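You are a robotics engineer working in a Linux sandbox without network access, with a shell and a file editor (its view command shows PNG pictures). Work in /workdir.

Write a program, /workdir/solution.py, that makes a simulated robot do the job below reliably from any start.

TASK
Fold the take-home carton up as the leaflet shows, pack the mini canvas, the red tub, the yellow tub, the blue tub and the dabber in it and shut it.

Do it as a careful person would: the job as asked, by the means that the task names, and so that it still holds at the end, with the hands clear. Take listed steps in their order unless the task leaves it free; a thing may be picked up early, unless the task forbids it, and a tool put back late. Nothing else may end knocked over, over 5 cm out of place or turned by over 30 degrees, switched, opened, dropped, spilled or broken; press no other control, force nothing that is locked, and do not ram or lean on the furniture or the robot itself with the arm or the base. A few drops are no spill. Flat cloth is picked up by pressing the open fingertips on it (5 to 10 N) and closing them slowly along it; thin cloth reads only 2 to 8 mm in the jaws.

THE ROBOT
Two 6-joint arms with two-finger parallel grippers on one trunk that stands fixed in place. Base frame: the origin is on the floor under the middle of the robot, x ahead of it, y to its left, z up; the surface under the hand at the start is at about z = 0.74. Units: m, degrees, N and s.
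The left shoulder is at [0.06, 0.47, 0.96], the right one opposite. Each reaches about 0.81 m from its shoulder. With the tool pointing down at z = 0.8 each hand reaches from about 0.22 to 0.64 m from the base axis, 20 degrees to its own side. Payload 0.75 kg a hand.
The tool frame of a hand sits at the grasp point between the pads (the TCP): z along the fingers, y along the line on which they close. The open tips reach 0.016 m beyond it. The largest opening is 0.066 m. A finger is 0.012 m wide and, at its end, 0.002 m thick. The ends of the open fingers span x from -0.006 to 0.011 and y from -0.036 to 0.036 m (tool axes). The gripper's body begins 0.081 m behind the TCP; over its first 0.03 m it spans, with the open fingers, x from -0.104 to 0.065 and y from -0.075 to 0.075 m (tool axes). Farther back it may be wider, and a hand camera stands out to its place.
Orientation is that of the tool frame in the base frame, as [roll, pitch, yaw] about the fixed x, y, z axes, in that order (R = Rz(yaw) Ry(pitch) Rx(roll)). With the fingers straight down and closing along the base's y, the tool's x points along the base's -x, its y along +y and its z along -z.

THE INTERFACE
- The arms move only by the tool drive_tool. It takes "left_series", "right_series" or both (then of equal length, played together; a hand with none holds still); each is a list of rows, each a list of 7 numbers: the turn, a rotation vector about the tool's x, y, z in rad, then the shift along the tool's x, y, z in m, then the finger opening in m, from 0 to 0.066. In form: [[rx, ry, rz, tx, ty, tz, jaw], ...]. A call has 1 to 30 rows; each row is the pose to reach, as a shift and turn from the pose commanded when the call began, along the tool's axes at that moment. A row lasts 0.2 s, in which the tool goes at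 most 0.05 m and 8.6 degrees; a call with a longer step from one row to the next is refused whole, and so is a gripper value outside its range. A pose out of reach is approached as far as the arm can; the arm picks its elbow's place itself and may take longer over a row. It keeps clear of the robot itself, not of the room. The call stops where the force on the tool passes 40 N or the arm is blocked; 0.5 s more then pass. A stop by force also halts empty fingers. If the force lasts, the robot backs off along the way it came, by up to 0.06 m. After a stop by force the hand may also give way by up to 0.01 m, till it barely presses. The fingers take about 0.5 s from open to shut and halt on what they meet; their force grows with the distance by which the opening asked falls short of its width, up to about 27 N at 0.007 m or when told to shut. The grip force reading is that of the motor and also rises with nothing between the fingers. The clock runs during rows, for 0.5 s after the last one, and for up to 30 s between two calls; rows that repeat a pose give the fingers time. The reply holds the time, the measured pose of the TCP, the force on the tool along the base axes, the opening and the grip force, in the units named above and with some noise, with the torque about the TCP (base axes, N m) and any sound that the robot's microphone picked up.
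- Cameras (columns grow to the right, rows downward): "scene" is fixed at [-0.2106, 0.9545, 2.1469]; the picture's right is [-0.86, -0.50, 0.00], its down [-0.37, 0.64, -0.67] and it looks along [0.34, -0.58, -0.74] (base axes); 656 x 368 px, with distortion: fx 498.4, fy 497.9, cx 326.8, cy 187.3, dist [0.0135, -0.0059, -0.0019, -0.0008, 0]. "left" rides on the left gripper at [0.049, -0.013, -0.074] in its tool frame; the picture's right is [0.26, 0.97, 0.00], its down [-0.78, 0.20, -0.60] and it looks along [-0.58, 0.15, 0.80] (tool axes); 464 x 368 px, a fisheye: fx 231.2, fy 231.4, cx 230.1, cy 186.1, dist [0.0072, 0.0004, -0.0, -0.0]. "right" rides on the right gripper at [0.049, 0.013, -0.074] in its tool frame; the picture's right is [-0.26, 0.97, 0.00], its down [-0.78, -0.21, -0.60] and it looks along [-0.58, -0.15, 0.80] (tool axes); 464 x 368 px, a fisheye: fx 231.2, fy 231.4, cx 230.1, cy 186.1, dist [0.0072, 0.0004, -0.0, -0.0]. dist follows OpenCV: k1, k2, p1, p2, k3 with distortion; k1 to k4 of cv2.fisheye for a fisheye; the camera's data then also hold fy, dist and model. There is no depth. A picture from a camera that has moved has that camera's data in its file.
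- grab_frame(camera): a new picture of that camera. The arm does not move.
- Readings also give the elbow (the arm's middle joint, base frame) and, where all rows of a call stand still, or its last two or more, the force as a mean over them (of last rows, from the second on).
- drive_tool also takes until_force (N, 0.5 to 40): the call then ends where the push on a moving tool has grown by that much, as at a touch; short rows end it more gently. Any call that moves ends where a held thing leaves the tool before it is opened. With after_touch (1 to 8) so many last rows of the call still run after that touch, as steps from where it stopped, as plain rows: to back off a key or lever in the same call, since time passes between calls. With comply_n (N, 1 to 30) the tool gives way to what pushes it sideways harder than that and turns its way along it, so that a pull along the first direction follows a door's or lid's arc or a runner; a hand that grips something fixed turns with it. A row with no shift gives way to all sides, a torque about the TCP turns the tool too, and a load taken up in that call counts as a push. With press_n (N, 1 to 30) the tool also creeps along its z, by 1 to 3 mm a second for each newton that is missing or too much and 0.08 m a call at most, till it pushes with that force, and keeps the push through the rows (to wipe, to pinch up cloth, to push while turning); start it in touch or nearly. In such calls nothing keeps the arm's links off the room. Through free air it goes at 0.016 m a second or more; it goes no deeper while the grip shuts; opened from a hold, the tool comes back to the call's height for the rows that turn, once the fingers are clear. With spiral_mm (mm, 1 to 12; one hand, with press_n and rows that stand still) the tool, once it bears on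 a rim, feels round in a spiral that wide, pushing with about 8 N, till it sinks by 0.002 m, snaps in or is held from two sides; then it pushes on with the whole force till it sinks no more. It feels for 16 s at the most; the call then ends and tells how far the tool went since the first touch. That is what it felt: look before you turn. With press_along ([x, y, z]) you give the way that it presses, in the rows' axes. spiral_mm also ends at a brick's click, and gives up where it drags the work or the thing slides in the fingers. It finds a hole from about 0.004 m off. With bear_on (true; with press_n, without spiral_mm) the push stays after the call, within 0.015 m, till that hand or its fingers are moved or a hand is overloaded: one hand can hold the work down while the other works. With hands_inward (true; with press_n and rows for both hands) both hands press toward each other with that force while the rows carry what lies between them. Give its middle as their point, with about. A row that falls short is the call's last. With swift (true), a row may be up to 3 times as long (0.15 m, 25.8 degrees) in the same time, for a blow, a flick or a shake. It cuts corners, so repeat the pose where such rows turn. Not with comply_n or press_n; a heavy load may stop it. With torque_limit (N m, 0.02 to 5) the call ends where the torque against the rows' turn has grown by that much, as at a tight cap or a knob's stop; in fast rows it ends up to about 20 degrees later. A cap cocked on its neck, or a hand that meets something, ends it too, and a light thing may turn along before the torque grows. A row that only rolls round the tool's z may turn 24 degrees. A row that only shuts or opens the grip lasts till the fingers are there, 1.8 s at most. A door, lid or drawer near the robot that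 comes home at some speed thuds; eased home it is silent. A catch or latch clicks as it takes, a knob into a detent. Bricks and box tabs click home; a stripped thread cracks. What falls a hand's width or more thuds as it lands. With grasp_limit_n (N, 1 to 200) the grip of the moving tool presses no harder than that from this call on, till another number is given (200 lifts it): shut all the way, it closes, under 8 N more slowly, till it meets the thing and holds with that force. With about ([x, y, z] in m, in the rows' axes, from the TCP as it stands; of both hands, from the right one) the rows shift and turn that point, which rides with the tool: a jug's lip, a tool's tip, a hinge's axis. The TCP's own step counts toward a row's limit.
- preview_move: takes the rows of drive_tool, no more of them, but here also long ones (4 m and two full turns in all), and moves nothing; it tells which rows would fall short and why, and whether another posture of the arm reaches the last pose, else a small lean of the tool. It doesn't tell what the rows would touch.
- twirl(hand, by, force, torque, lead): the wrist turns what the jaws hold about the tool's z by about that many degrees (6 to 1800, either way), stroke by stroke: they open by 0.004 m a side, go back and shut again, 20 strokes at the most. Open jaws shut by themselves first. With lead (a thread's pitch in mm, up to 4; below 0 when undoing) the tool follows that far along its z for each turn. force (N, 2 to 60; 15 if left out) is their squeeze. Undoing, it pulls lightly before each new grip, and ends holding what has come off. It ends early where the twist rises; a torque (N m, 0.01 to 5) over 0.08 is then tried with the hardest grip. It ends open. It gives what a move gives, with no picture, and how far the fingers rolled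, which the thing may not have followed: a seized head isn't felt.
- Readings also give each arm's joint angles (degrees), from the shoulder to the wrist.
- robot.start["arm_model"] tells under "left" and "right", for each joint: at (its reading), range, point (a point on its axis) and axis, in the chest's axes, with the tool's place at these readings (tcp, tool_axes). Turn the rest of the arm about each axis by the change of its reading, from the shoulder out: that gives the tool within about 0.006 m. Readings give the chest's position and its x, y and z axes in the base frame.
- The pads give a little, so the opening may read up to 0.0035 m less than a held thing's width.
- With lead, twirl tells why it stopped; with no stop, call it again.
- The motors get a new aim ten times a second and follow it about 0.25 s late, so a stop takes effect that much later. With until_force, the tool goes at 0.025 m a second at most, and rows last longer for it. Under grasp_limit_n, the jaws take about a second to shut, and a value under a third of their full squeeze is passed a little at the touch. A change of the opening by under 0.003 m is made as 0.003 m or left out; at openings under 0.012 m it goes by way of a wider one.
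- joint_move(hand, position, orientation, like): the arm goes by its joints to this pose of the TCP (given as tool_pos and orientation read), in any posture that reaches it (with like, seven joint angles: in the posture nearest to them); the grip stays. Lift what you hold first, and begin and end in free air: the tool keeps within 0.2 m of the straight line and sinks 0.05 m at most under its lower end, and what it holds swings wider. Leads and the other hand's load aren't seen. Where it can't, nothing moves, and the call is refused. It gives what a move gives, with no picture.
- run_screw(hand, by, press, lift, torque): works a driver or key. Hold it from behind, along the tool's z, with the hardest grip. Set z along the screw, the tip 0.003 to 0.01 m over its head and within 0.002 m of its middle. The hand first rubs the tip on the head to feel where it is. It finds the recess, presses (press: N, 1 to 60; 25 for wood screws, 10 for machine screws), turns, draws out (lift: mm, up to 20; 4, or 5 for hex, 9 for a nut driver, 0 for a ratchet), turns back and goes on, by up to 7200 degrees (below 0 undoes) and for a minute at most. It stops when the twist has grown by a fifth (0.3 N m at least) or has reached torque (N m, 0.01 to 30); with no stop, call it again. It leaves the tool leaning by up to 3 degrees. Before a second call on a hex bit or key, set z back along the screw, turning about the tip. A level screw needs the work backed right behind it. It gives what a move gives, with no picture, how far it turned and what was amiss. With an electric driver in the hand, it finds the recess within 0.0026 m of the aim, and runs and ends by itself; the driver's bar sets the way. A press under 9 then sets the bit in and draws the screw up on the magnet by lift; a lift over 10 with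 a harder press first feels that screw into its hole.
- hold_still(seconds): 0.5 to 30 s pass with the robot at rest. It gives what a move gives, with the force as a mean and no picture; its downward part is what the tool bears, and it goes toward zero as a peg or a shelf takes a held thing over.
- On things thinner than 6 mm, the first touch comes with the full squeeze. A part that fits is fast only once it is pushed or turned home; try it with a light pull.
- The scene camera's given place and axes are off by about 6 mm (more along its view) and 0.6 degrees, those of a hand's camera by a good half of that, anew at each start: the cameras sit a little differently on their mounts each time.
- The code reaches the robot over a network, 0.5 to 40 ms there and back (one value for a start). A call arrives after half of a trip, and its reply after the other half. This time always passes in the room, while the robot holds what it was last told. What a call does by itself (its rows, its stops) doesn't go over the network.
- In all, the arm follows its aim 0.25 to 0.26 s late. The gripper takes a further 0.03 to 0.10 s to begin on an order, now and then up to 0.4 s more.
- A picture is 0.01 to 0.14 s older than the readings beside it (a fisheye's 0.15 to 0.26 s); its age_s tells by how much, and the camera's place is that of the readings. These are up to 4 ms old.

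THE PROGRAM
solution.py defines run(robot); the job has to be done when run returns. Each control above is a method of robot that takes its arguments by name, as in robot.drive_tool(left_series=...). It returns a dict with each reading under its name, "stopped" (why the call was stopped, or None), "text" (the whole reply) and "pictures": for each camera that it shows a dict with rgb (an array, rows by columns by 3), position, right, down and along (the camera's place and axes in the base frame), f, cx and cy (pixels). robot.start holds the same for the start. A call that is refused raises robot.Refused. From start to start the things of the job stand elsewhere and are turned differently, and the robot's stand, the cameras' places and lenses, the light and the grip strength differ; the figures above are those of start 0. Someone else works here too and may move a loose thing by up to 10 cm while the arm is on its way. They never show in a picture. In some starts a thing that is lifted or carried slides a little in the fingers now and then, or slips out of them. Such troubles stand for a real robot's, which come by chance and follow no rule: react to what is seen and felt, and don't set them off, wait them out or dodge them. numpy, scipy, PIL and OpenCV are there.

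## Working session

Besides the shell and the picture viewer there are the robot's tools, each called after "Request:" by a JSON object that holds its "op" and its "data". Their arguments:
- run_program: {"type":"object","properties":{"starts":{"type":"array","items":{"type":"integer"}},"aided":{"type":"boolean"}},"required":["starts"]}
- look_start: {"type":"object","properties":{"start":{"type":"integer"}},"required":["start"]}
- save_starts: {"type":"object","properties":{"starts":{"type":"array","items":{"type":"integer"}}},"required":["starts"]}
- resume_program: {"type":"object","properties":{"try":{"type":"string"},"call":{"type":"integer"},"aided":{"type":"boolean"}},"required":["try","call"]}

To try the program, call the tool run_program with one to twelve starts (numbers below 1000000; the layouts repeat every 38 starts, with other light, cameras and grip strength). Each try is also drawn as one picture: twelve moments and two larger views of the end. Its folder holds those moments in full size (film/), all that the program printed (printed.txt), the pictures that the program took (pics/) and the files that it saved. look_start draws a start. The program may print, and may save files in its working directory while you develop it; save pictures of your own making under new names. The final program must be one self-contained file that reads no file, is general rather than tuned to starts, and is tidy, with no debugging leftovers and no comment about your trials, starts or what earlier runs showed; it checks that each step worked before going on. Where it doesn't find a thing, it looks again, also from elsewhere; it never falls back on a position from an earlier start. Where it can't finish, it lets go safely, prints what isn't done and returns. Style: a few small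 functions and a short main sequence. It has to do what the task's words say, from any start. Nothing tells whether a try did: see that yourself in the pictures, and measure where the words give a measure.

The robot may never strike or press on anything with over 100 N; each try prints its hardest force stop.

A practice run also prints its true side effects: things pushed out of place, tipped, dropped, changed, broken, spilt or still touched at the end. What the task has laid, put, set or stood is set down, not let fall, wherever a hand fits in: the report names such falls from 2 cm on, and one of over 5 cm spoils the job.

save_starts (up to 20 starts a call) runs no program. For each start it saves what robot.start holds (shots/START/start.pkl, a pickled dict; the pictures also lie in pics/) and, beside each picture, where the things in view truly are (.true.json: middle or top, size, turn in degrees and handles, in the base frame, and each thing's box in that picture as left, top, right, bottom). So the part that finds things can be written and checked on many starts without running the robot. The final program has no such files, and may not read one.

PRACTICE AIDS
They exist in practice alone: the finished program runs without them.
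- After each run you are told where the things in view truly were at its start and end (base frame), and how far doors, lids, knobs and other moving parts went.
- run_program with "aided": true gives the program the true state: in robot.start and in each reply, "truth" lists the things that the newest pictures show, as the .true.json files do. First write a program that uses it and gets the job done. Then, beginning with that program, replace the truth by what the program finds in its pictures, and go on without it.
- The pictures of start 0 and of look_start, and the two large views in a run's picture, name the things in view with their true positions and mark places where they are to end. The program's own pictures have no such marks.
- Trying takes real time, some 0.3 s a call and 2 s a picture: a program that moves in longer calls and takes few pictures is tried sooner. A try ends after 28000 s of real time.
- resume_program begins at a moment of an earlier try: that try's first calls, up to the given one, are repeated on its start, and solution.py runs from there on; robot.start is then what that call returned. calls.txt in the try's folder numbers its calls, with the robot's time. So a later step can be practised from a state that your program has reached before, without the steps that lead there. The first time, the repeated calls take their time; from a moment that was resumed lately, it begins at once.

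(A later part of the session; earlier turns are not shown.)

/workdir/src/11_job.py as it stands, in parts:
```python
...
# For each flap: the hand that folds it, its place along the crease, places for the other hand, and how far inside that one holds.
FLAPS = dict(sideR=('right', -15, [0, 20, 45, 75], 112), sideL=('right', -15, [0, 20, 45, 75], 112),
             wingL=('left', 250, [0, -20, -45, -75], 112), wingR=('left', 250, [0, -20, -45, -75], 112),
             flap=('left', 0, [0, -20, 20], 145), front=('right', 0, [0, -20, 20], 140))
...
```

```bash
cd /workdir; cat src/10_pack.py src/05_track.py
```

```text
# ---------------------------------------------------------------- Packing

# Each thing's place in the carton (x, y, turn), and its width between the jaws, which close along its y.
PLACES = {'mini canvas': (-30, -38, 0, 50), 'red tub': (-10, 13, 90, 36), 'yellow tub': (-42, 53, 90, 36),
          'blue tub': (22, 53, 90, 36), 'dabber': (48, -25, 90, 17)}
STATIONS = [(0.32, 0.40, 0.98), (0.28, 0.2, 1.02), (0.42, 0.32, 0.97), (0.36, 0.12, 1.04)]
CONVINCING = 0.28
Load = collections.namedtuple('Load', 'name lean taken_at')


def views_from(rig, station):
    x, y, z = station
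    rig.travel({hand: pose(downward(Y), [x, 0, z] + y * OUTWARD[hand]) for hand in HANDS})
    return rig.views(HANDS)


def in_carton(rig, T):
    return abs(apply(inv(rig.belief.carton()), T[:3, 3])[:2]).max() < 0.078


def sighted(rig, name, view, near, reach, size):
    """How well a thing shows near a place, and its pose on whatever it lies on."""
    view.eye = rig.belief.eye(view)
    score, T = find([view], SHAPES[name], near, reach, [0] if 'tub' in name else range(0, 360, 6), size)
    on_board = rig.off_boards(np.array([[*T[:2, 3], 0]])) < 5
    T[2, 3] = TABLE_Z + (CARD if in_carton(rig, T) else 0.006 * on_board)
    print(f' sighted {name} {score:.2f}', T[:3, 3].round(4), round(yaw_of(T)), rig.really(name, view)) #dev
    return score, T


def search(rig, name):
    """Looks for all missing things, from one station after another and more and more widely, till this one is found."""
    yield GOOD
    for station in STATIONS * 2:
        views = views_from(rig, station)
        rig.adopt(views, [rig.belief])
        areas = [(view, [0.48, 0, 0.746] + side * OUTWARD[view.hand]) for view in views for side in (0.41, 0.1)[:1 + (station[1] < 0.35)]]
        for thing in [thing for thing in PLACES if thing not in rig.things]:
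            score, T = max((sighted(rig, thing, view, near, 0.26, 0.0025) for view, near in areas), key=lambda found: found[0])
            if score > CONVINCING:
                rig.things[thing] = T
        if name in rig.things:
            return
    raise GaveUp(f'the {name} is nowhere to be seen')


def follow(rig, name, hand, reach, size):
    """Looks for a thing where it was last seen, and forgets that place if it has gone."""
    score, T = sighted(rig, name, rig.views([hand])[0], rig.things.pop(name)[:3, 3], reach, size)
    if score > CONVINCING:
        rig.things[name] = T
    return name in rig.things


def grasp_at(rig, hand, T, lean, turns=(0, 180), clear_of=()):
    """The best of the tool's poses round a thing that lies at T, after its score."""
    R, panels, options = rot(Y, lean) @ downward(Y), rig.belief.frames(), []
    for turn in turns:
        G = T @ pose(rot(Z, turn), STILL) @ pose(R, 0.0115 * Z - R @ [0.003, 0, 0.007])
        apart = min((1000 * norm((fingertips(G, OPEN) - thing[:3, 3])[:, :2]).min() - 28 for thing in clear_of), default=99)
        score = min(ease(hand, [(G,), (raised(G, 65),)]), rig.room(hand, G, panels) / 2, apart / 2)
        options.append((score - abs(solve(hand, G)[5] - rig.arm[hand].q[5]) / 60, G))
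    return max(options, key=lambda option: option[0])


def taking(rig, hand, name, lean):
    others = [T for thing, T in rig.things.items() if thing != name]
    return grasp_at(rig, hand, rig.things[name], lean, range(0, 360, 20 if 'tub' in name else 180), others)


def putting(rig, hand, name, lean):
    x, y, turn, _ = PLACES[name]
    return grasp_at(rig, hand, rig.belief.carton() @ pose(rot(Z, turn), [x / 1000, y / 1000, CARD]), lean)


def check_grip(arm):
    if not 0.011 < arm.gap < PLACES[arm.load.name][3] / 1000 + 0.005:
        arm.load = None
        raise Upset('nothing is in the jaws')


def pick(rig, name):
    """Homes in on a thing by the hand's camera and lifts it, leaning as the hand will have to in the carton."""
    options = [(putting(rig, hand, name, lean)[0] - abs(lean) / 10, hand, lean) for hand in HANDS for lean in (0, -15, 15, -27, 27)]
    score, hand, lean = max((min(score, taking(rig, hand, name, lean)[0] + 4), hand, lean) for score, hand, lean in options)
    yield score
    arm, jaw = rig.arm[hand], min(OPEN, PLACES[name][3] / 1000 + 0.024)
    print(f' pick {name} {hand} lean {lean} take {taking(rig, hand, name, lean)[0]:.1f} put {putting(rig, hand, name, lean)[0]:.1f}') #dev
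    for height, reach, size, leeway in ((120, 0.13, 0.002, 0.04), (45, 0.04, 0.001, 0.02)):
        was = rig.things[name]
        rig.travel({hand: rig.above(taking(rig, hand, name, lean)[1], height)})
        if not follow(rig, name, hand, reach, size) or norm((rig.things[name] - was)[:3, 3]) > leeway:
            return
    G = raised(taking(rig, hand, name, lean)[1], -1.5 * min(3, rig.tried['missed']))
    rig.enter({hand: (raised(G, 24), jaw, STILL)})
    rig.drive({hand: [(G, jaw, STILL)]}, 0.012)
    rig.tried['missed'] += 1
    del rig.things[name]
    arm.load = Load(name, lean, G)
    rig.drive({hand: [(G, 0, STILL)] * 2}, grasp_limit_n=14)
    rig.state('grip', hand) #dev
    check_grip(arm)
    rig.drive({hand: [(raised(G, mm), 0, STILL) for mm in (8, 50)]})
    check_grip(arm)


def set_down(rig, hand, G):
    """Lowers what a hand holds till it stands, lets go of it and lifts the hand."""
    arm = rig.arm[hand]
    rig.enter({hand: (raised(G, 26), 0, STILL)})
    rig.drive({hand: [(raised(G, 4), 0, STILL), (raised(G, -1), 0, -1.5 * Z)]}, 0.012)
    rig.state('down', hand) #dev
    check_grip(arm)
    jaw, arm.load = arm.gap + 0.012, None
    rig.drive({hand: [(raised(G, -1), jaw, -1.5 * Z)] * 2})
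    rig.drive({hand: [(raised(G, 10), jaw, STILL), (raised(G, 55), jaw, STILL), (raised(G, 75), OPEN, STILL)]})


def place(rig, hand):
    arm = rig.arm[hand]
    name, lean, _ = arm.load
    yield GOOD
    rig.travel({hand: rig.above(putting(rig, hand, name, lean)[1], 65)})
    check_grip(arm)
    rig.check(other(hand), hand)
    G = putting(rig, hand, name, lean)[1]
    set_down(rig, hand, G)
    rig.things[name] = on_table(*apply(G, TIP)[:2], 0)
    follow(rig, name, hand, 0.04, 0.0015)


def pack(rig, name):
    """The next action toward having a thing in the carton."""
    for hand, arm in rig.arm.items():
        if arm.load:
            return place(rig, hand)
    return pick(rig, name) if name in rig.things else search(rig, name)


# ---------------------------------------------------------------- Keeping track of the carton

class Belief:
    """A Kalman filter over the carton's pose, its crease angles and the errors of both arms."""
    ANGLES, ARM = slice(6, 20), {'left': slice(20, 29), 'right': slice(29, 38)}

    def __init__(self):
        self.start, self.x = on_table(0, 0, 0), np.zeros(38)
        self.P = np.diag(np.square([0.003] * 20 + [*np.radians([0.5, 0.6, 0.8, 2, 2, 2]), 0.002, 0.002, 0.002] * 2))
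        self.views, self.score, self.edges, self.found = None, 0., np.zeros(len(NAMES)), np.zeros(len(NAMES))

    @property
    def share(self): return self.found.sum() / (self.edges.sum() + 5)
    def carton(self): return turned(self.start, self.x[:3], self.x[3:6])
    def angles(self): return dict(zip(HINGES, np.degrees(self.x[self.ANGLES])))
    def frames(self): return self.carton() @ np.array([*fold(self.angles()).values()])
    def loosen(self, part, sd): self.P[part, part] += np.diag(np.square(sd))

    def points(self):
        frames = self.frames()[EDGE_PANEL]
        return np.einsum('nij,nj->ni', frames[:, :3, :3], EDGE_POINT) + frames[:, :3, 3]

    def anew(self, parts=(), values=(), sds=()):
        """A copy with some parts of the state set afresh."""
        new = Belief()
        new.start, new.x, new.P = self.start, self.x.copy(), self.P.copy()
        for i, value, sd in zip(parts, values, sds):
            new.P[i, :] = new.P[:, i] = 0
            new.x[i], new.P[i, i] = value, sd ** 2
        return new

    def guessing(self, angles, sd=7):
        return self.anew([6 + HINGES.index(name) for name in angles], np.radians([*angles.values()]), [np.radians(sd)] * len(angles))

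    def jostled(self, shift):
        """A copy in which the carton may have been pushed by about this much."""
        new = self.anew()
        new.loosen(slice(2, 5), [5 * shift, shift, shift])
        return new

    def placed(self, T, shift=0.012, turn=3):
        """A copy in which the carton lies flat on the table within about this much of a pose."""
        new = self.anew(range(6), [0] * 6, [0.003, 0.003, np.radians(turn), shift, shift, 0.0003])
        new.start = on_table(*T[:2, 3], yaw_of(T))
        return new

    def true_tool(self, hand, T, q, sense=1):
        """Where a tool that is read at T really is; with sense -1, the reverse."""
        error = sense * jacobian(hand, q) @ self.x[self.ARM[hand]]
        return turned(T, error[:3], error[3:])

    def eye(self, view):
        return self.true_tool(view.hand, view.read, view.q) @ view.camera.mount

    def sight(self, view):
        """The edges in view: pixel, normal, kind (face, far side of a cut, fold, flat crease), whether they lie against the
        table, the derivative of their shift by the state, their panel and their weight."""
        frames, eye, project = self.frames(), self.eye(view), view.camera.project
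        R, top, crease = frames[EDGE_PANEL, :3, :3], EDGE_POINT[:, 2] > 0, EDGE_CREASE >= 0
        bend = np.where(crease, self.x[5 + EDGE_CREASE], 0)
        out, up = np.einsum('nij,nj->ni', R, EDGE_OUT), R[:, :, 2] * np.where(top, 1, -1)[:, None]
        p = self.points() - out * (top * np.tan(np.clip(bend, 0, 2.1) / 2) * CARD / 2)[:, None]
        uv, far = project(p, eye), norm(eye[:3, 3] - p)
        face, cut = (((eye[:3, 3] - p) * normal).sum(1) / far > 0.05 for normal in (up, out))
        k = np.flatnonzero((face | cut & ~crease) & (uv > 3).all(1) & (uv < np.subtract(view.rgb.shape[1::-1], 4)).all(1) & (p[:, 2] > TABLE_Z - 0.02))
        k = k[view.fingers[uv[k, 1].astype(int), uv[k, 0].astype(int)] == 0]
        hits = panel_hits(frames, eye[:3, 3], p[k])
        for own in (EDGE_PANEL, np.where(crease, EDGE_CREASE, EDGE_PANEL)):
            hits[own[k], np.arange(len(k))] = np.inf
        clear = hits.min(0) > 1 - 0.0005 / far[k]
        k, backed = k[clear], np.isfinite(hits.min(0)[clear])
        p, uv, face, cut, crease, bend, out, up = (a[k] for a in (p, uv, face, cut, crease, bend, out, up))
        by_shift = np.stack([(project(p + 1e-4 * e, eye) - uv) / 1e-4 for e in np.eye(3)], -1)
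        along = np.einsum('nij,nj->ni', by_shift, np.cross(up, out))
        normal = along[:, ::-1] * [1, -1] / norm(along)[:, None]
        normal *= np.sign(np.einsum('ni,nij,nj->n', normal, by_shift, np.where(face[:, None], out, up)))[:, None]
        g = np.einsum('ni,nij->nj', normal, by_shift)
        J = np.zeros((len(k), 38))
        J[:, :6] = np.c_[np.cross(p - frames[0, :3, 3], g), g]
        for j, name in enumerate(HINGES):
            J[:, 6 + j] = MOVED_BY[EDGE_PANEL[k], j] * (np.cross(p - apply(frames[j + 1], PANELS[name][1]), g) @ frames[j + 1, :3, :3] @ PANELS[name][2])
        J[:, self.ARM[view.hand]] = -np.c_[np.cross(p - view.read[:3, 3], g), g] @ jacobian(view.hand, view.q)
        kind = np.where(crease, np.where(abs(bend) < 0.45, 3, 2), np.where(face, np.where(cut | ~backed, 0, 2), 1))
        too_thin = (kind == 1) & (abs((g * up).sum(1)) * CARD < 2.5)
        weight = np.clip(norm(along) / 800, 0, 1) * ~too_thin * np.array([1, 0.5, 0.5, 0.25])[kind]
        return [a[weight > 0] for a in (uv, normal, kind, ~backed & (kind != 3) & (~cut | crease), J, EDGE_PANEL[k], weight)]

    def fitted(self, view):
        """A copy that is fitted to a picture, with each panel's edges in view, those that were found, and a score to compare guesses by."""
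        new, info = self.anew(), np.linalg.inv(self.P)
        for doubt in (1, 0.6, 0.35, 0.2, 0.12, 0.07, 0.04, 0, 0):
            uv, normal, kind, outline, J, panel, weight = new.sight(view)
            if len(uv) < 15:
                return self.anew()
            sd = np.clip(doubt * np.sqrt(((J @ self.P) * J).sum(1)), 0, 20) + 0.8
            d, strength, hidden = view.edge_profiles(uv, normal, kind, outline, int(min(40, 2.5 * np.percentile(sd, 90))))
            before, after = np.roll(strength, 1, 1), np.roll(strength, -1, 1)
            likely = ((strength >= before) & (strength > after) & (abs(d) < d[-1])) * np.clip((strength - 0.012) / 0.08, 0, 1) * (1 + strength)
            at = d + (d[1] - d[0]) * np.clip((after - before) / (2 * (2 * strength - before - after) + 1e-6), -0.5, 0.5)
            weight, change = weight * ~hidden, np.zeros(38)
            for _ in range(4):
                pull = likely * np.exp(-0.5 * ((at - (J @ change)[:, None]) / sd[:, None]) ** 2)
                total = pull.sum(1)
                trust = weight / (total + 0.15) / (2 * sd) ** 2
                A = J.T @ (J * (trust * total)[:, None]) + info
                change = np.linalg.solve(A, J.T @ (trust * (pull * at).sum(1)) - info @ (new.x - self.x))
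            new.x += change
        P, moved = np.linalg.inv(A), new.x - self.x
        new.edges, new.found = (np.bincount(panel, part, len(NAMES)) for part in (weight, weight * (total > 0.15)))
        new.P, new.score = (P + P.T) / 2, (1.7 * new.found - 0.7 * new.edges).sum() - 0.5 * moved @ info @ moved
        new.debug = uv, normal, kind, hidden, total, (pull * at).sum(1) / (total + 1e-9) #dev
        return new

    def seeing(self, views):
        """A copy that is fitted to those of the pictures that bear it out."""
        new, fits = self.anew(), []
        for view in views:
            fits.append(new.fitted(view))
            new = fits[-1] if fits[-1].share > 0.45 else new
        new.views = views
        new.score, new.edges, new.found = (sum(parts) for parts in zip(*((fit.score, fit.edges, fit.found) for fit in fits)))
        new.fits = " ".join(f"{fit.share:.2f}x{fit.edges.sum():.0f}" for fit in fits) #dev
        return new

    def mended(self, views, fixed):
        """This fitted belief, or a clearly better one with other angles for the panels that fit worst."""
        best, lack = self, (self.edges - 1.3 * self.found) * [name in HINGES and name not in fixed for name in NAMES]
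        for i in [i for i in lack.argsort()[:-3:-1] if lack[i] > 3]:
            angles = best.angles()[NAMES[i]] + np.array([0, -14, 14, -30, 30, -48])
            same, *others = (best.guessing({NAMES[i]: angle}, 6).seeing(views) for angle in angles[(angles > -25) & (angles < 115) | (angles == angles[0])])
            rivals = [rival for rival in others if rival.found[i] > max(same.found[i] + 4, 0.75 * rival.edges[i]) and rival.score > same.score + 6]
            best = max(rivals, key=lambda belief: belief.score, default=same if same.found[i] > best.found[i] + 4 else best)
        return best
```

```bash
cd /workdir; ls sim; wc -l sim/*.py; cat sim/go.py sim/batch.py
```

```text
batch.py
feas.py
go.py
go_old.py
sim.py
states.py
   18 sim/batch.py
   26 sim/feas.py
   23 sim/go.py
   21 sim/go_old.py
  258 sim/sim.py
   22 sim/states.py
  368 total
"""python3 sim/go.py file.py ['kw=..'] : runs main() of dev/file in the local model"""
import sys,glob,time as _t; sys.path.insert(0,'/workdir/sim')
from sim import *
from states import *
PARTS=('geo1','cam0','model0','kin0','track0','rig2')
def load(files,**kw):
    ns={}; fold=kw.pop('fold',None); opts=kw.pop('opts',{}); resume=kw.pop('resume',None)
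    s=Sim(**kw)
    if fold: s.setfold(fold); s.wait(.1)
    s.start=s.reply(None); s.start['pictures']={h:s.picture(h) for h in HANDS}; ns['SIM']=s; ns['OPT']=opts
    for fn in [*sorted(glob.glob('/workdir/src/[01]*.py')),*('/workdir/dev/'+f.replace('.py','')+'.py' for f in ['lab2',*files] if f!='-')]:
        exec(compile(open(fn).read(),fn,'exec'),ns)
    if resume:
        st,d=pickle.load(open(f'/workdir/scratch/marks/{resume}.pkl','rb')); s.restore(st); ns['RESUME']=(int(resume.lstrip('abcdefghijklmnopqrstuvwxyz_')),d)
    class T:
        sleep=staticmethod(s.wait)
    ns['time']=T
    return s,ns
if __name__=='__main__':
    kw=eval('dict(%s)'%(sys.argv[2] if len(sys.argv)>2 else '')); cols=kw.pop('cols',4); t=_t.time()
    s,ns=load(sys.argv[1].split(','),**kw); ns['run'](s)
    if s.frames: s.sheet(cols)
    print('wall',round(_t.time()-t,1),'peak',round(s.peak))
"""python3 sim/batch.py files 'base kw' 'var1' 'var2' ... ; prints lines matching GREP for each"""
import sys,io,os,re,contextlib,time; sys.path.insert(0,'/workdir/sim')
os.environ['OMP_NUM_THREADS']=os.environ['OPENBLAS_NUM_THREADS']='1'
from multiprocessing import Pool
from go import *
import cv2; cv2.setNumThreads(1)
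def one(a):
    k,var=a; kw={**eval('dict(%s)'%sys.argv[2]),**eval('dict(%s)'%var)}; kw.pop('cols',0); out=io.StringIO()
    opts=dict(kw.pop('opts',{}),**kw.pop('o',{}),id='abcdefghijklmnopqrstuvwxyz'[k]+'_')
    with contextlib.redirect_stdout(out):
        s,ns=load(sys.argv[1].split(','),opts=opts,**kw); ns['run'](s)
    open(f'/workdir/scratch/batch{k}.txt','w').write(out.getvalue())
    C=s.body('base'); pat=os.environ.get('GREP','^(UPSET|WRONG|MENDED|GAVEUP|ERROR|FINI)|Error|!!')
    lines=[l[:int(os.environ.get('W',150))] for l in out.getvalue().split('\n') if re.search(pat,l)]
    return f'--{k} {var}: t={s.d.time:.0f} at {C[:2,3].round(3)} {np.degrees(np.arctan2(C[1,0],C[0,0])):.0f} peak {s.peak:.0f} '+' '.join(f'{n}={a:.0f}' for n,a in s.ang().items() if abs(a)>1.5)+''.join('\n   '+l for l in lines)
if __name__=='__main__':
    with Pool(2) as p:
        for r in p.imap(one,list(enumerate(sys.argv[3:]))): print(r,flush=True)
```

```bash
cd /workdir; cat sim/states.py; sed -n 1,258p sim/sim.py | cut -c1-220 | head -120
```

```text
EARS=dict(sideL=75,sideR=75,fearL=98,fearR=98,bearL=98,bearR=98)
EARS2=dict(sideL=66,sideR=66,fearL=85,fearR=85,bearL=85,bearR=85)
def E(S,e=85,**k): return dict(sideL=S,sideR=S,fearL=e,fearR=e,bearL=e,bearR=e,**k)
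def TRAY(**k): return dict(sideL=89,sideR=89,fearL=89,fearR=89,bearL=89,bearR=89,front=90,top=90,inner=90,**k)
def PRE(**k): return dict(sideL=88,sideR=89,fearL=85,fearR=86,bearL=85,bearR=85,front=14,**k)
def CAM(S=94,e=-40,**k): return dict(sideL=S,sideR=S,fearL=e,fearR=e,bearL=e,bearR=e,**k)

import json,glob as _g
EDGES=[.258,.205,.255,.35,.254,.307,.278,.25,.268,.264,.257,.257,.23,.257,.21,.268,.307,.275,.275,.268]
def layout(n):
    import numpy as np
    T={}
    for f in _g.glob(f'/workdir/shots/{n}/pics/*.true.json'): T.update({t['name']:t for t in json.load(open(f))['things']})
    items={k:(*T[k]['centre'][:2],T[k]['yaw']) for k in ('mini canvas','red tub','yellow tub','blue tub','dabber') if k in T}
    c=T['take-home carton']; B=[]
    for names in (('red tub','yellow tub','blue tub'),('mini canvas','dabber')):
        P=np.array([items[k][:2] for k in names if k in items])
        if len(P)>1:
            d=P[-1]-P[0]
            if len(P)==3: d=max((a-b for a in P for b in P),key=np.linalg.norm)
            B.append((*P.mean(0),np.degrees(np.arctan2(d[1],d[0]))-90))
    return dict(C=(*c['centre'][:2],c['yaw']),items=items,boards=B,edge=EDGES[n])
"""Local stand-in for the robot and the carton (development only)."""
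import mujoco, numpy as np, cv2, copy, pickle
from scipy.spatial.transform import Rotation as Rot, Slerp
import types
K=types.ModuleType('K')
for f in ('core0','cam0','model0','kin0'): exec(open('/workdir/dev/'+f+'.py').read(),K.__dict__)
pose,inv,apply,rot,HANDS=K.pose,K.inv,K.apply,K.rot,K.HANDS
S=lambda a:' '.join('%.6g'%x for x in np.ravel(a))
def quat(R): return Rot.from_matrix(R).as_quat()[[3,0,1,2]]
NAME={'sideL':'left side','sideR':'right side','fearL':'left front ear','fearR':'right front ear','bearL':'left back ear','bearR':'right back ear','front':'front wall','top':'wall top','inner':'inner wall','back':'back w
LEN={'side':187,'fear':43,'bear':43,'fron':187,'top':180,'inne':180,'back':184,'lid':173,'flap':163,'wing':171}
DEF=dict(mu_f=.9,mu_t=.45,mu_c=.5,M0=.15,ear=1,limit=172,neg=-100,lid_latch=0,setk=.52,kp=[58,175,150,60,37,10.4],fr=[.2,2.6,1.3,.6,.25,.13],sag=.76,off=0.,edge=.28,C=(.40,-.08,0.),seed=0,items=None,boards=None)
LIM=np.array([[-175,175],[-104,70],[2,178],[-175,175],[-105,126],[-175,175]])
def xml(P):
    A=[];B=[];act=[];eq=[];ex=[]
    for s,n in((1,'p'),(-1,'m')):
        v=[(x,s*y,z) for z,xs,ys in((16,(-1.2,8.6),(0,2.2)),(-60,(-27.5,24.5),(7,33))) for x in xs for y in ys]
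        A.append(f'<mesh name="f{n}" vertex="{S(np.array(v)/1000)}"/>')
    for h in HANDS:
        ct,ca=(2,1|4|8) if h=='left' else (4,1|2|8)
        def g(name,body,rgb='.25 .25 .28',mu=.5): return f'<geom name="{h}:{name}" {body} contype="{ct}" conaffinity="{ca}" rgba="{rgb} 1" priority="2" friction="{mu} .002 .0001" mass="0"/>'
        def box(name,x,y,z,rgb='.3 .3 .33'):
            b=np.array([x,y,z])/1000; return g(name,f'type="box" pos="{S(b.mean(1))}" size="{S(abs(b[:,1]-b[:,0])/2)}"',rgb)
        I=lambda m,p='0 0 0',i=1e-3:f'<inertial pos="{p}" mass="{m}" diaginertia="{i} {i} {i}"/>'
        def J(i,ax): return f'<joint name="{h}{i}" axis="{ax}" damping="{P["kp"][i]*.1}" armature="{[.1,.395,.383,.14,.02,.01][i]}" frictionloss="{P["fr"][i]}" solreffriction=".004 1" solimpfriction=".99 .999 .001"/>'
        col='.45 .2 .2' if h=='right' else '.2 .25 .5'
        fing=''.join(f'<body name="{h}f{n}" gravcomp="1">{I(.05,i=1e-5)}<joint name="{h}f{n}" type="slide" axis="0 {s} 0" range="-.0005 .0331" armature=".2" damping="150"/>{g("finger"+n,f"""type="mesh" mesh="f{n}" """,co
        B.append(f'''<body pos="{S(K.SHOULDER[h])}" gravcomp="1">{I(.5)}{J(0,"0 0 1")}
<body gravcomp="1">{I(.8,".02 0 .2",.007)}{J(1,"0 1 0")}{g("upper",'type="capsule" size=".028" fromto="0 0 0 0 0 .3"')}
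<body pos=".06 0 .3" gravcomp="1">{I(.3,".1 0 0")}{J(2,"0 1 0")}{g("fore",'type="capsule" size=".028" fromto="0 0 0 .3 0 0"')}
<body pos=".2 0 0" gravcomp="1">{I(.4,".05 0 0")}{J(3,"1 0 0")}
<body pos=".1 0 0" gravcomp="1">{I(.12,".04 0 0",1e-4)}{J(4,"0 1 0")}
<body gravcomp="1">{I(.6,".1 0 0")}{J(5,"1 0 0")}
<body name="{h}" pos="{K.HAND} 0 0" quat="{S(quat(K.TOOL))}">
{box("rail",(-20,20),(-75,75),(-103,-81))}{box("motor",(-35,15),(-16,16),(-140,-95))}{box("housing",(-104,-45),(-28,28),(-142,-98))}{box("fisheye",(20,65),(-28,28),(-99,-76),".1 .4 .1")}
{g("wrist",'type="capsule" size=".03" fromto="0 0 -.14 0 0 -.2"')}{fing}</body></body></body></body></body></body></body>''')
        act+= [f'<position joint="{h}{i}" kp="{P["kp"][i]}"/>' for i in range(6)]+[f'<position joint="{h}fp" kp="15400" forcelimited="true" forcerange="-54 54"/>']
        eq.append(f'<joint joint1="{h}fp" joint2="{h}fm" solref=".004 1" solimp=".999 .9999 .001"/>')
    def panel(n):
        par,hp,ax,o=K.PANELS[n]
        box=lambda a,b,c,d:np.array([(a,c),(b,c),(b,d),(a,d)])/1000
        if n=='inner': polys=[np.array([(-89.7,-151.5),(89.7,-151.5),(86.6,-196.1),(-86.6,-196.1)])/1000]+[box(-67,-35,-200.9,-190),box(35,67,-200.9,-190)]
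        elif n=='base': polys=[box(-91.5,91.5,-87.3,96.5),box(-91.5,91.5,-96.5,-92.1),box(-32,32,-92.1,-87.3),box(-91.5,-69.5,-92.1,-87.3),box(69.5,91.5,-92.1,-87.3)]
        else: polys=[o]
        t=f'<body name="{n}" '+(f'pos="{P["C"][0]} {P["C"][1]} .74" quat="{S(quat(rot([0,0,1],P["C"][2])))}"><freejoint name="base"/>' if par is None else
           f'><joint name="{n}" pos="{S(hp)}" axis="{S(ax)}" range="{P["neg"]} {100 if n in("top","inner") and P.get("stiff_top") else P["limit"]}" armature="3e-5" damping=".004" stiffness="1" frictionloss="{.012*LEN[n[:
        for k,o in enumerate(polys):
            A.append(f'<mesh name="{n}{k}" vertex="{S([(x,y,z) for x,y in o for z in (0,K.CARD)])}"/>')
            shape=f'type="box" pos="{S(o.mean(0))} {K.CARD/2}" size="{S(np.ptp(o,axis=0)/2)} {K.CARD/2}"' if n=='base' or n=='inner' and k else f'type="mesh" mesh="{n}{k}"'
            t+=f'<geom name="{n}{"."*k}" {shape} density="170" contype="1" conaffinity="15" rgba=".95 .93 .88 1" friction="{P["mu_c"]} .002 .0001"/>'
        return t+''.join(panel(c) for c,p in K.PANELS.items() if p[0]==n)+'</body>'
    B.append(panel('base')); A.append(f'<mesh name="tub" vertex="{S([(.018*np.cos(a),.018*np.sin(a),z) for a in np.arange(24)*np.pi/12 for z in (-.01,.01)])}"/>')
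    for a,b in(('front','inner'),('base','top')): ex.append(f'<exclude body1="{a}" body2="{b}"/>')
    for name,(x,y,yaw) in (P['items'] or {}).items():
        sh='type="mesh" mesh="tub"' if 'tub' in name else 'type="box" size=".035 .025 .008"' if 'canvas' in name else 'type="box" size=".045 .0085 .0085"'
        parts={'red tub':[(sh,'.8 .15 .12')],'yellow tub':[(sh,'.9 .8 .1')],'blue tub':[(sh,'.1 .25 .8')],
               'mini canvas':[('type="box" size=".035 .011 .008" pos="0 .014 0"','.6 .8 .95'),('type="box" size=".035 .014 .008" pos="0 -.011 0"','.4 .7 .25')],
               'dabber':[('type="box" size=".035 .0085 .0085" pos="-.01 0 0"','.75 .6 .38'),('type="box" size=".01 .0085 .0085" pos=".035 0 0"','.25 .27 .25')]}[name]
        B.append(f'<body name="{name}" pos="{x} {y} .7565" quat="{S(quat(rot([0,0,1],yaw)))}"><joint type="free" armature="1e-5" damping="1e-4"/>'+''.join(f'<geom name="{name}{"."*k}" {g} mass=".015" contype="1" conaffin
    W=''.join(f'<geom name="board{k}" type="box" size=".045 .12 .003" pos="{x} {y} .743" quat="{S(quat(rot([0,0,1],yaw)))}" contype="8" conaffinity="7" rgba=".5 .42 .28 1"/>' for k,(x,y,yaw) in enumerate(P['boards'] or [
    return f'''<mujoco><option timestep=".002" cone="elliptic" impratio="10" integrator="implicitfast" noslip_iterations="0"><flag multiccd="enable"/></option>
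<default><geom solref=".008 1" solimp=".995 .999 .0005" condim="3"/></default><asset>{"".join(A)}</asset><worldbody>
<geom name="table" type="box" pos="{P["edge"]+.5} 0 .72" size=".5 .8 .02" contype="8" conaffinity="7" priority="1" friction="{P["mu_t"]} .002 .0001" rgba=".55 .62 .58 1"/>
<geom name="platform" type="box" pos="0 0 .79" size=".18 .6 .04" contype="8" conaffinity="7" rgba=".35 .35 .35 1"/>{W}
{"".join(B)}</worldbody><contact>{"".join(ex)}</contact><equality>{"".join(eq)}</equality><actuator>{"".join(act)}</actuator></mujoco>'''
class Refused(Exception): pass
class Sim:
    Refused=Refused; is_sim=True
    def __init__(s,**kw):
        s.P=P={**DEF,**kw}; s.m=m=mujoco.MjModel.from_xml_string(xml(P)); s.d=d=mujoco.MjData(m)
        s.rng=np.random.default_rng(P['seed'])
        s.off={h:s.rng.normal(size=6)*[.35,.35,.5,1.2,1.2,1.2]*P['off'] for h in HANDS}
        s.qa={h:m.joint(h+'0').qposadr[0] for h in HANDS}; s.va={h:m.joint(h+'0').dofadr[0] for h in HANDS}; s.ua={'left':0,'right':7}
        s.names=[n for n in K.PANELS if n!='base']; s.ca=np.array([m.joint(n).qposadr[0] for n in s.names]); s.cj=np.array([m.joint(n).id for n in s.names])
        s.My=np.array([P['M0']*LEN[n[:4]]/187*(P['ear'] if 'ear' in n else 1) for n in s.names])
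        s.hi=np.full(14,14.); s.lo=np.full(14,-14.); s.rest=np.zeros(14); s.latched=False
        s.cmd={};s.q={};s.jaw={};s.limit={h:27. for h in HANDS}
        for h,p in(('left',[.33,.11,.98]),('right',[.40,-.23,.98])): s.place(h,pose(K.down(),p),.066)
        s.queue=[]; s.hits={}; s.frames=[]; s.watch=None; s.peak=0
        s.crease(); mujoco.mj_forward(m,d); s.wait(.1); s.start=s.reply(None)
    def place(s,h,T,jaw):
        q=K.solve(h,T)[0]; s.cmd[h]=T; s.q[h]=q; s.jaw[h]=jaw; a=s.qa[h]
        s.d.qpos[a:a+6]=s.mj(h,q); s.d.qpos[a+6:a+8]=jaw/2; s.d.ctrl[s.ua[h]:s.ua[h]+7]=[*s.mj(h,q),jaw/2]; s.queue=[]
    def setfold(s,ang):
        for n,a in ang.items():
            i=s.names.index(n); s.d.qpos[s.ca[i]]=np.radians(a); s.rest[i]=min(a,46) if a==90 and n in('front','top','inner') else a
            if a>0: s.hi[i]=s.rest[i]/.6+14
            else: s.lo[i]=a/.6-14
        s.crease(); mujoco.mj_forward(s.m,s.d)
    def mj(s,h,q): return np.radians(q+s.off[h]-[0,0,90,0,0,0])
    def joints(s,h): return np.degrees(s.d.qpos[s.qa[h]:s.qa[h]+6])-s.off[h]+[0,0,90,0,0,0]
    def ang(s): return dict(zip(s.names,np.degrees(s.d.qpos[s.ca])))
    def crease(s):
        th=np.degrees(s.d.qpos[s.ca]); s.hi=np.maximum(s.hi,th); s.lo=np.minimum(s.lo,th)
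        up=.6*(th-14); dn=.6*(th+14)
        s.rest=np.where(th>s.rest,np.maximum(s.rest,np.where(th>14,up,th-14)),np.minimum(s.rest,np.where(th<-14,dn,th+28-14*(th<0))))
        span=np.where(th>s.rest,np.maximum(14,np.maximum(th-s.rest,np.where(s.rest>0,s.rest/.6+14-s.rest,14))),np.maximum(14,np.maximum(s.rest-th,np.where(s.rest<0,-s.rest/.6+14+s.rest,28))))
        stiff=s.My/np.radians(span); rest=s.rest.copy()
        i=[s.names.index(n) for n in('front','top','inner')]
        if not s.latched and abs(th[i[0]]-90)<6 and abs(th[i].sum()-270)<3 and th[i[0]]+th[i[1]]>170: s.latched=True; s.click=True
        if s.latched: rest[i]=90; stiff[i]=[10,3,3]
        s.m.jnt_stiffness[s.cj]=stiff; s.m.qpos_spring[s.ca]=np.radians(rest)
    def body(s,n): b=s.d.body(n); return pose(b.xmat.reshape(3,3),b.xpos)
    def wrench(s,h):
        q=s.joints(h); T,P,A=K.chain(h,q); J=np.vstack([np.cross(A,T[:3,3]-P).T,A.T]); u=s.ua[h]
        tau=s.d.actuator_force[u:u+6]+s.d.qfrc_applied[s.va[h]:s.va[h]+6]*.5-np.array(s.P['kp'])*.1*s.d.qvel[s.va[h]:s.va[h]+6]
        W=np.diag([1,1,1,.02,.02,.02]); Jt=J.T@W
        return -W@np.linalg.solve(Jt.T@Jt+2e-3*np.eye(6),Jt.T@tau)
    def contacts(s):
        out={}; f=np.zeros(6)
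        for i,c in enumerate(s.d.contact):
            mujoco.mj_contactForce(s.m,s.d,i,f); a,b=s.m.geom(c.geom1).name.rstrip('.'),s.m.geom(c.geom2).name.rstrip('.')
            F=c.frame.reshape(3,3).T@f[:3]
            if ':' in b and ':' not in a: a,b,F=b,a,-F
            out[a,b]=out.get((a,b),0)+F
        return out
    def touch(s):
        R=s.body('base')[:3,:3]
        return ' '.join(f'{a[0]+a[a.index(":"):] if ":" in a else a}>{b}{(R.T@F).round(0).astype(int).tolist()}'.replace(', ',',').replace('finger','') for (a,b),F in s.contacts().items() if np.linalg.norm(F)>.6 and 'tab
    def tick(s):
```

```bash
cd /workdir; sed -i 's/\[0, 20, 45, 75\], 112/[0, 15], 125/g; s/\[0, -20, -45, -75\], 112/[0, -15], 125/g' src/11_job.py; time GREP='^SC|Error' W=200 python3 sim/batch.py t_score "C=(.385,-.085,0),edge=.26" "opts=dict(log=0,at=[(.38,-.04),(.38,-.08),(.38,-.12),(.42,-.08)],acts=[('sideR','stand(g,name)'),('sideL','stand(g,name)')])" "fold=TRAY(),opts=dict(log=0,at=[(.38,-.12),(.38,-.16),(.38,-.2),(.42,-.16)],acts=[('wingL','stand(g,name)'),('wingR','stand(g,name)')])"
```

```text
--0 opts=dict(log=0,at=[(.38,-.04),(.38,-.08),(.38,-.12),(.42,-.08)],acts=[('sideR','stand(g,name)'),('sideL','stand(g,name)')]): t=2 at [ 0.385 -0.085] 0 peak 16 
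   SC sideR stand(g,name)
   SC   -20   9.8 r-15/8/-7,l0/-30/0           |  13.0 r-15/0/-7,l-15/-30/15        |  11.2 r-15/0/-7,l0/-30/15          |   8.1 r-15/8/-7,l-15/-30/15       
   SC   0  -1.1 r-15/16/-7,l-15/-30/0        |   5.3 r-15/8/-7,l0/-30/0           |  10.5 r-15/0/-7,l0/-30/15          |  -4.3 r-15/16/-7,l-15/-30/15      
   SC   20 -49.5 r-15/16/-7,l0/-15/15         | -18.8 r-15/16/-7,l0/-30/15         |   3.0 r-15/0/-7,l0/-30/0           | -57.5 r-15/16/-7,l0/-30/15        
   SC sideL stand(g,name)
   SC   -20   2.8 r-15/0/-7,l0/42/-15          |   2.8 r-15/0/-7,l0/42/-15          |  -1.9 r-15/0/-7,l0/42/-30          |  -2.0 r-15/-16/-7,l-15/42/-30     
   SC   0  -0.3 r-15/0/-7,l0/42/0            |  -0.3 r-15/0/-7,l0/42/0            |  -0.4 r-15/0/-7,l0/42/-15          |   5.6 r-15/0/-7,l0/42/-15         
   SC   20   7.0 r-15/0/-7,l0/30/15           |   7.1 r-15/0/-7,l0/42/15           |   6.8 r-15/0/-7,l-15/42/0          |   8.1 r-15/0/-7,l-15/42/0         
--1 fold=TRAY(),opts=dict(log=0,at=[(.38,-.12),(.38,-.16),(.38,-.2),(.42,-.16)],acts=[('wingL','stand(g,name)'),('wingR','stand(g,name)')]): t=2 at [ 0.385 -0.085] 0 peak 16 front=90 top=90 inner=90 sideL=90 fearL=90 bearL=89 sideR=90 fearR=90 bearR=89
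   SC wingL stand(g,name)
   SC   -20  -0.5 l250/0/-7,r235/-42/0         |   7.2 l250/0/-7,r235/-42/0         |   8.3 l250/0/-7,r235/-42/0         |  -0.7 l250/0/-7,r235/-42/0        
   SC   0   1.4 l250/0/-7,r235/-42/0         |   5.4 l250/0/-7,r235/-42/0         |   5.4 l250/0/-7,r235/-42/15        |   2.2 l250/0/-7,r235/-42/0        
   SC   20 -18.0 l250/0/-7,r235/-42/0         | -18.0 l250/0/-7,r235/-42/0         | -18.0 l250/0/-7,r250/-42/15        |  -4.4 l250/0/-7,r235/-42/0        
   SC wingR stand(g,name)
   SC   -20 -69.0 l250/-16/-7,r235/42/0        | -95.8 l250/-16/-7,r235/30/15       | -124.5 l250/-16/-7,r250/30/30      | -135.4 l250/-16/-7,r235/42/0      
   SC   0  10.5 l250/0/-7,r235/30/15         |   7.1 l250/-8/-7,r235/15/30        |   0.9 l250/-16/-7,r250/15/30       |  -1.5 l250/-16/-7,r250/42/0       
   SC   20  -1.8 l250/0/-7,r235/42/0          |  -1.8 l250/0/-7,r235/42/0          |  -1.8 l250/0/-7,r235/42/0          |   9.1 l250/0/-7,r250/42/15        
real	0m9.253s
user	0m15.042s
sys	0m0.458s
```

```bash
cd /workdir; sed -i 's/\[0, 15\], 125/[0, 15], 134/g; s/\[0, -15\], 125/[0, -15], 128/g' src/11_job.py; time GREP='^SC|Error' W=200 python3 sim/batch.py t_score "C=(.385,-.085,0),edge=.26" "opts=dict(log=0,yaws=(-20,-10,0,10,20),at=[(.38,-.04),(.38,-.08),(.38,-.12),(.42,-.08)],acts=[('sideR','stand(g,name)'),('sideL','stand(g,name)')])" "fold={**PRE(),'front':45},opts=dict(log=0,at=[(.38,-.04),(.38,-.08),(.38,-.12),(.42,-.08)],acts=[('front','make_front(g,name)')])" "fold=TRAY(wingL=52,wingR=52,flap=98),opts=dict(log=0,at=[(.38,-.08),(.38,-.12),(.38,-.16),(.42,-.12)],acts=[('back','lift_lid(g)')])"  "fold=TRAY(wingL=52,wingR=52,flap=98,back=12,lid=3),opts=dict(log=0,at=[(.38,-.04),(.38,-.08),(.38,-.16),(.42,-.12)],acts=[('back','raise_back(g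)')])" "fold=TRAY(wingL=52,wingR=52,flap=98,back=48,lid=14),opts=dict(log=0,yaws=(-30,-15,0,15,30),at=[(.38,-.08),(.38,-.14),(.38,-.2),(.42,-.14)],acts=[('lid','tuck_wings(g)')])" "fold=TRAY(wingL=87,wingR=87,flap=98,back=88,lid=68),opts=dict(log=0,at=[(.38,-.04),(.38,-.08),(.38,-.14),(.42,-.08)],acts=[('lid','shut(g)')])"
```

```text
--0 opts=dict(log=0,yaws=(-20,-10,0,10,20),at=[(.38,-.04),(.38,-.08),(.38,-.12),(.42,-.08)],acts=[('sideR','stand(g,name)'),('sideL','stand(g,name)')]): t=2 at [ 0.385 -0.085] 0 peak 16 
   SC sideR stand(g,name)
   SC   -20   9.8 r-15/8/-7,l0/-30/0           |  12.8 r-15/0/-7,l0/-30/0           |  12.2 r-15/0/-7,l0/-30/15          |   8.1 r-15/8/-7,l-15/-30/15       
   SC   -10   5.5 r-15/16/-7,l-15/-30/0        |  10.2 r-15/8/-7,l0/-30/0           |  11.6 r-15/0/-7,l0/-30/15          |   3.0 r-15/16/-7,l-15/-30/15      
   SC   0  -1.1 r-15/16/-7,l-15/-30/0        |   5.3 r-15/8/-7,l0/-30/0           |  11.2 r-15/0/-7,l0/-30/15          |  -4.3 r-15/16/-7,l0/-42/0         
   SC   10 -28.9 r-15/16/-7,l0/-15/15         |  -0.7 r-15/16/-7,l-15/-30/0        |   7.6 r-15/0/-7,l0/-30/15          | -37.7 r-15/16/-7,l0/-30/0         
   SC   20 -49.5 r-15/16/-7,l0/-15/15         | -18.8 r-15/16/-7,l0/-30/0          |   3.0 r-15/0/-7,l0/-30/0           | -57.5 r-15/16/-7,l0/-30/15        
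   SC sideL stand(g,name)
   SC   -20   2.8 r-15/0/-7,l-15/42/-15        |   2.8 r-15/0/-7,l0/42/-15          |   0.7 r-15/0/-7,l0/42/-30          |   1.8 r-15/-16/-7,l0/42/-30       
   SC   -10   0.1 r-15/0/-7,l0/42/0            |   0.1 r-15/0/-7,l-15/42/-15        |   0.1 r-15/0/-7,l0/42/-15          |   2.0 r-15/0/-7,l0/42/-15         
   SC   0  -0.3 r-15/0/-7,l0/42/0            |  -0.3 r-15/0/-7,l0/42/0            |  -0.4 r-15/0/-7,l0/42/-15          |   5.6 r-15/0/-7,l0/42/-15         
   SC   10   1.9 r-15/0/-7,l0/30/0            |   1.9 r-15/0/-7,l0/42/0            |   1.9 r-15/0/-7,l0/42/0            |   6.6 r-15/0/-7,l0/42/0           
   SC   20   7.0 r-15/0/-7,l0/30/0            |   7.1 r-15/0/-7,l0/42/15           |   6.4 r-15/0/-7,l-15/42/0          |   8.1 r-15/0/-7,l-15/42/0         
--1 fold={**PRE(),'front':45},opts=dict(log=0,at=[(.38,-.04),(.38,-.08),(.38,-.12),(.42,-.08)],acts=[('front','make_front(g,name)')]): t=2 at [ 0.385 -0.085] 0 peak 16 front=44 sideL=88 fearL=85 bearL=85 sideR=89 fearR=86 bearR=85
   SC front make_front(g,name)
   SC   -20  11.6 r0/-8/38                     |  11.7 r0/-8/48                     |  12.9 r0/-8/48                     |  11.6 r0/-8/38                    
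   SC   0  12.6 r0/0/38                      |  14.5 r0/0/48                      |  14.5 r0/0/48                      |  12.5 r0/0/38                     
   SC   20  12.4 r0/0/38                      |  14.4 r0/0/48                      |  14.3 r0/0/48                      |  13.4 r0/8/48                     
--2 fold=TRAY(wingL=52,wingR=52,flap=98),opts=dict(log=0,at=[(.38,-.08),(.38,-.12),(.38,-.16),(.42,-.12)],acts=[('back','lift_lid(g)')]): t=2 at [ 0.385 -0.085] 0 peak 16 front=90 top=90 inner=90 flap=98 sideL=90 fearL=90 bearL=89 wingL=52 sideR=90 fearR=90 bearR=89 wingR=52
   SC back lift_lid(g)
   SC   -20  12.4 l0/-18/0,r-30/0/0            |  10.8 l0/-18/0,r-30/0/0            |  10.9 l0/-30/0,r-30/0/0            |   8.8 l0/-30/0,r-30/0/0           
   SC   0  13.6 l0/-8/0,r-30/0/0             |  12.4 l0/-18/0,r-30/0/0            |  10.8 l0/-30/0,r-30/0/0            |  10.9 l0/-30/0,r-30/0/0           
   SC   20  12.7 l0/-8/0,r-30/0/0             |   6.9 l0/-8/0,r-30/0/0             |  -9.9 l0/-18/0,r-30/0/0            |   8.9 l0/-30/0,r-30/0/0           
--3 fold=TRAY(wingL=52,wingR=52,flap=98,back=12,lid=3),opts=dict(log=0,at=[(.38,-.04),(.38,-.08),(.38,-.16),(.42,-.12)],acts=[('back','raise_back(g)')]): t=2 at [ 0.385 -0.085] 0 peak 16 front=90 top=90 inner=90 back=5 lid=-2 flap=98 sideL=90 fearL=90 bearL=89 wingL=52 sideR=90 fearR=90 bearR=89 wingR=52
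   SC back raise_back(g)
   SC   -20   2.6 l0/0/0,r-30/-42/0            |   2.6 l0/0/0,r-30/-42/0            |   3.6 l0/-8/0,r-30/-30/0           |   5.2 l0/-8/0,r-30/-30/0          
   SC   0   7.5 l0/0/0,r-30/-30/0            |   7.5 l0/0/0,r-30/-30/0            |   7.5 l0/0/0,r-30/-30/0            |   7.6 l0/0/0,r-30/-30/0           
   SC   20   3.5 l0/18/0,r-30/-30/0           |   3.5 l0/18/0,r-30/-30/0           |   3.6 l0/18/0,r-30/-30/0           |   6.1 l0/8/0,r-30/-30/0           
--4 fold=TRAY(wingL=52,wingR=52,flap=98,back=48,lid=14),opts=dict(log=0,yaws=(-30,-15,0,15,30),at=[(.38,-.08),(.38,-.14),(.38,-.2),(.42,-.14)],acts=[('lid','tuck_wings(g)')]): t=3 at [ 0.385 -0.085] 0 peak 17 front=90 top=90 inner=90 back=44 lid=12 flap=98 sideL=90 fearL=90 bearL=89 wingL=52 sideR=90 fearR=90 bearR=89 wingR=52
   SC lid tuck_wings(g)
   SC   -30 -42.1 l0/42/-29,r0/42/-29          |   0.6 l0/42/-29,r0/42/-29          |   0.6 l0/42/-29,r0/42/-29          | -49.5 l0/18/-29,r0/42/-29         
   SC   -15 -87.5 l0/0/-29,r0/42/-29           | -48.0 l0/18/-29,r0/42/-29          | -10.8 l0/42/-29,r0/42/-29          | -89.2 l0/18/-29,r0/42/-29         
   SC   0 -122.7 l0/8/-29,r0/42/-29          | -79.0 l0/30/-29,r0/42/-29          | -39.7 l0/42/-29,r0/42/-29          | -118.2 l0/30/-29,r0/42/-29        
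   SC   15 -62.4 l0/-42/-29,r0/0/-29          | -98.9 l0/42/-29,r0/42/-29          | -74.1 l0/42/-29,r0/42/-29          | -135.9 l0/42/-29,r0/42/-29        
   SC   30   0.9 l0/-42/-29,r0/8/-29          | -45.9 l0/-42/-29,r0/8/-29          | -98.3 l0/-42/-29,r0/-42/-29        | -80.6 l0/-42/-29,r0/30/-29        
--5 fold=TRAY(wingL=87,wingR=87,flap=98,back=88,lid=68),opts=dict(log=0,at=[(.38,-.04),(.38,-.08),(.38,-.14),(.42,-.08)],acts=[('lid','shut(g)')]): t=2 at [ 0.385 -0.085] 0 peak 16 front=90 top=90 inner=90 back=90 lid=78 flap=98 sideL=90 fearL=90 bearL=90 wingL=87 sideR=90 fearR=90 bearR=90 wingR=87
   SC lid shut(g)
   SC   -20  13.1 r0/-8/0,l0/0/0               |  12.3 r0/0/0,l0/-18/0              |   5.6 r0/0/0,l0/-30/0              |  10.2 r0/0/0,l0/-18/0             
   SC   0  14.2 r0/0/0,l0/0/0                |  13.6 r0/0/0,l0/-8/0               |   0.9 r0/0/0,l0/-30/0              |  11.0 r0/0/0,l0/-18/0             
   SC   20  14.2 r0/0/0,l0/0/0                |  14.2 r0/0/0,l0/0/0                | -27.8 r0/0/0,l0/-8/0               |   8.7 r0/0/0,l0/-8/0              
real	0m16.965s
user	0m28.119s
sys	0m0.922s
```

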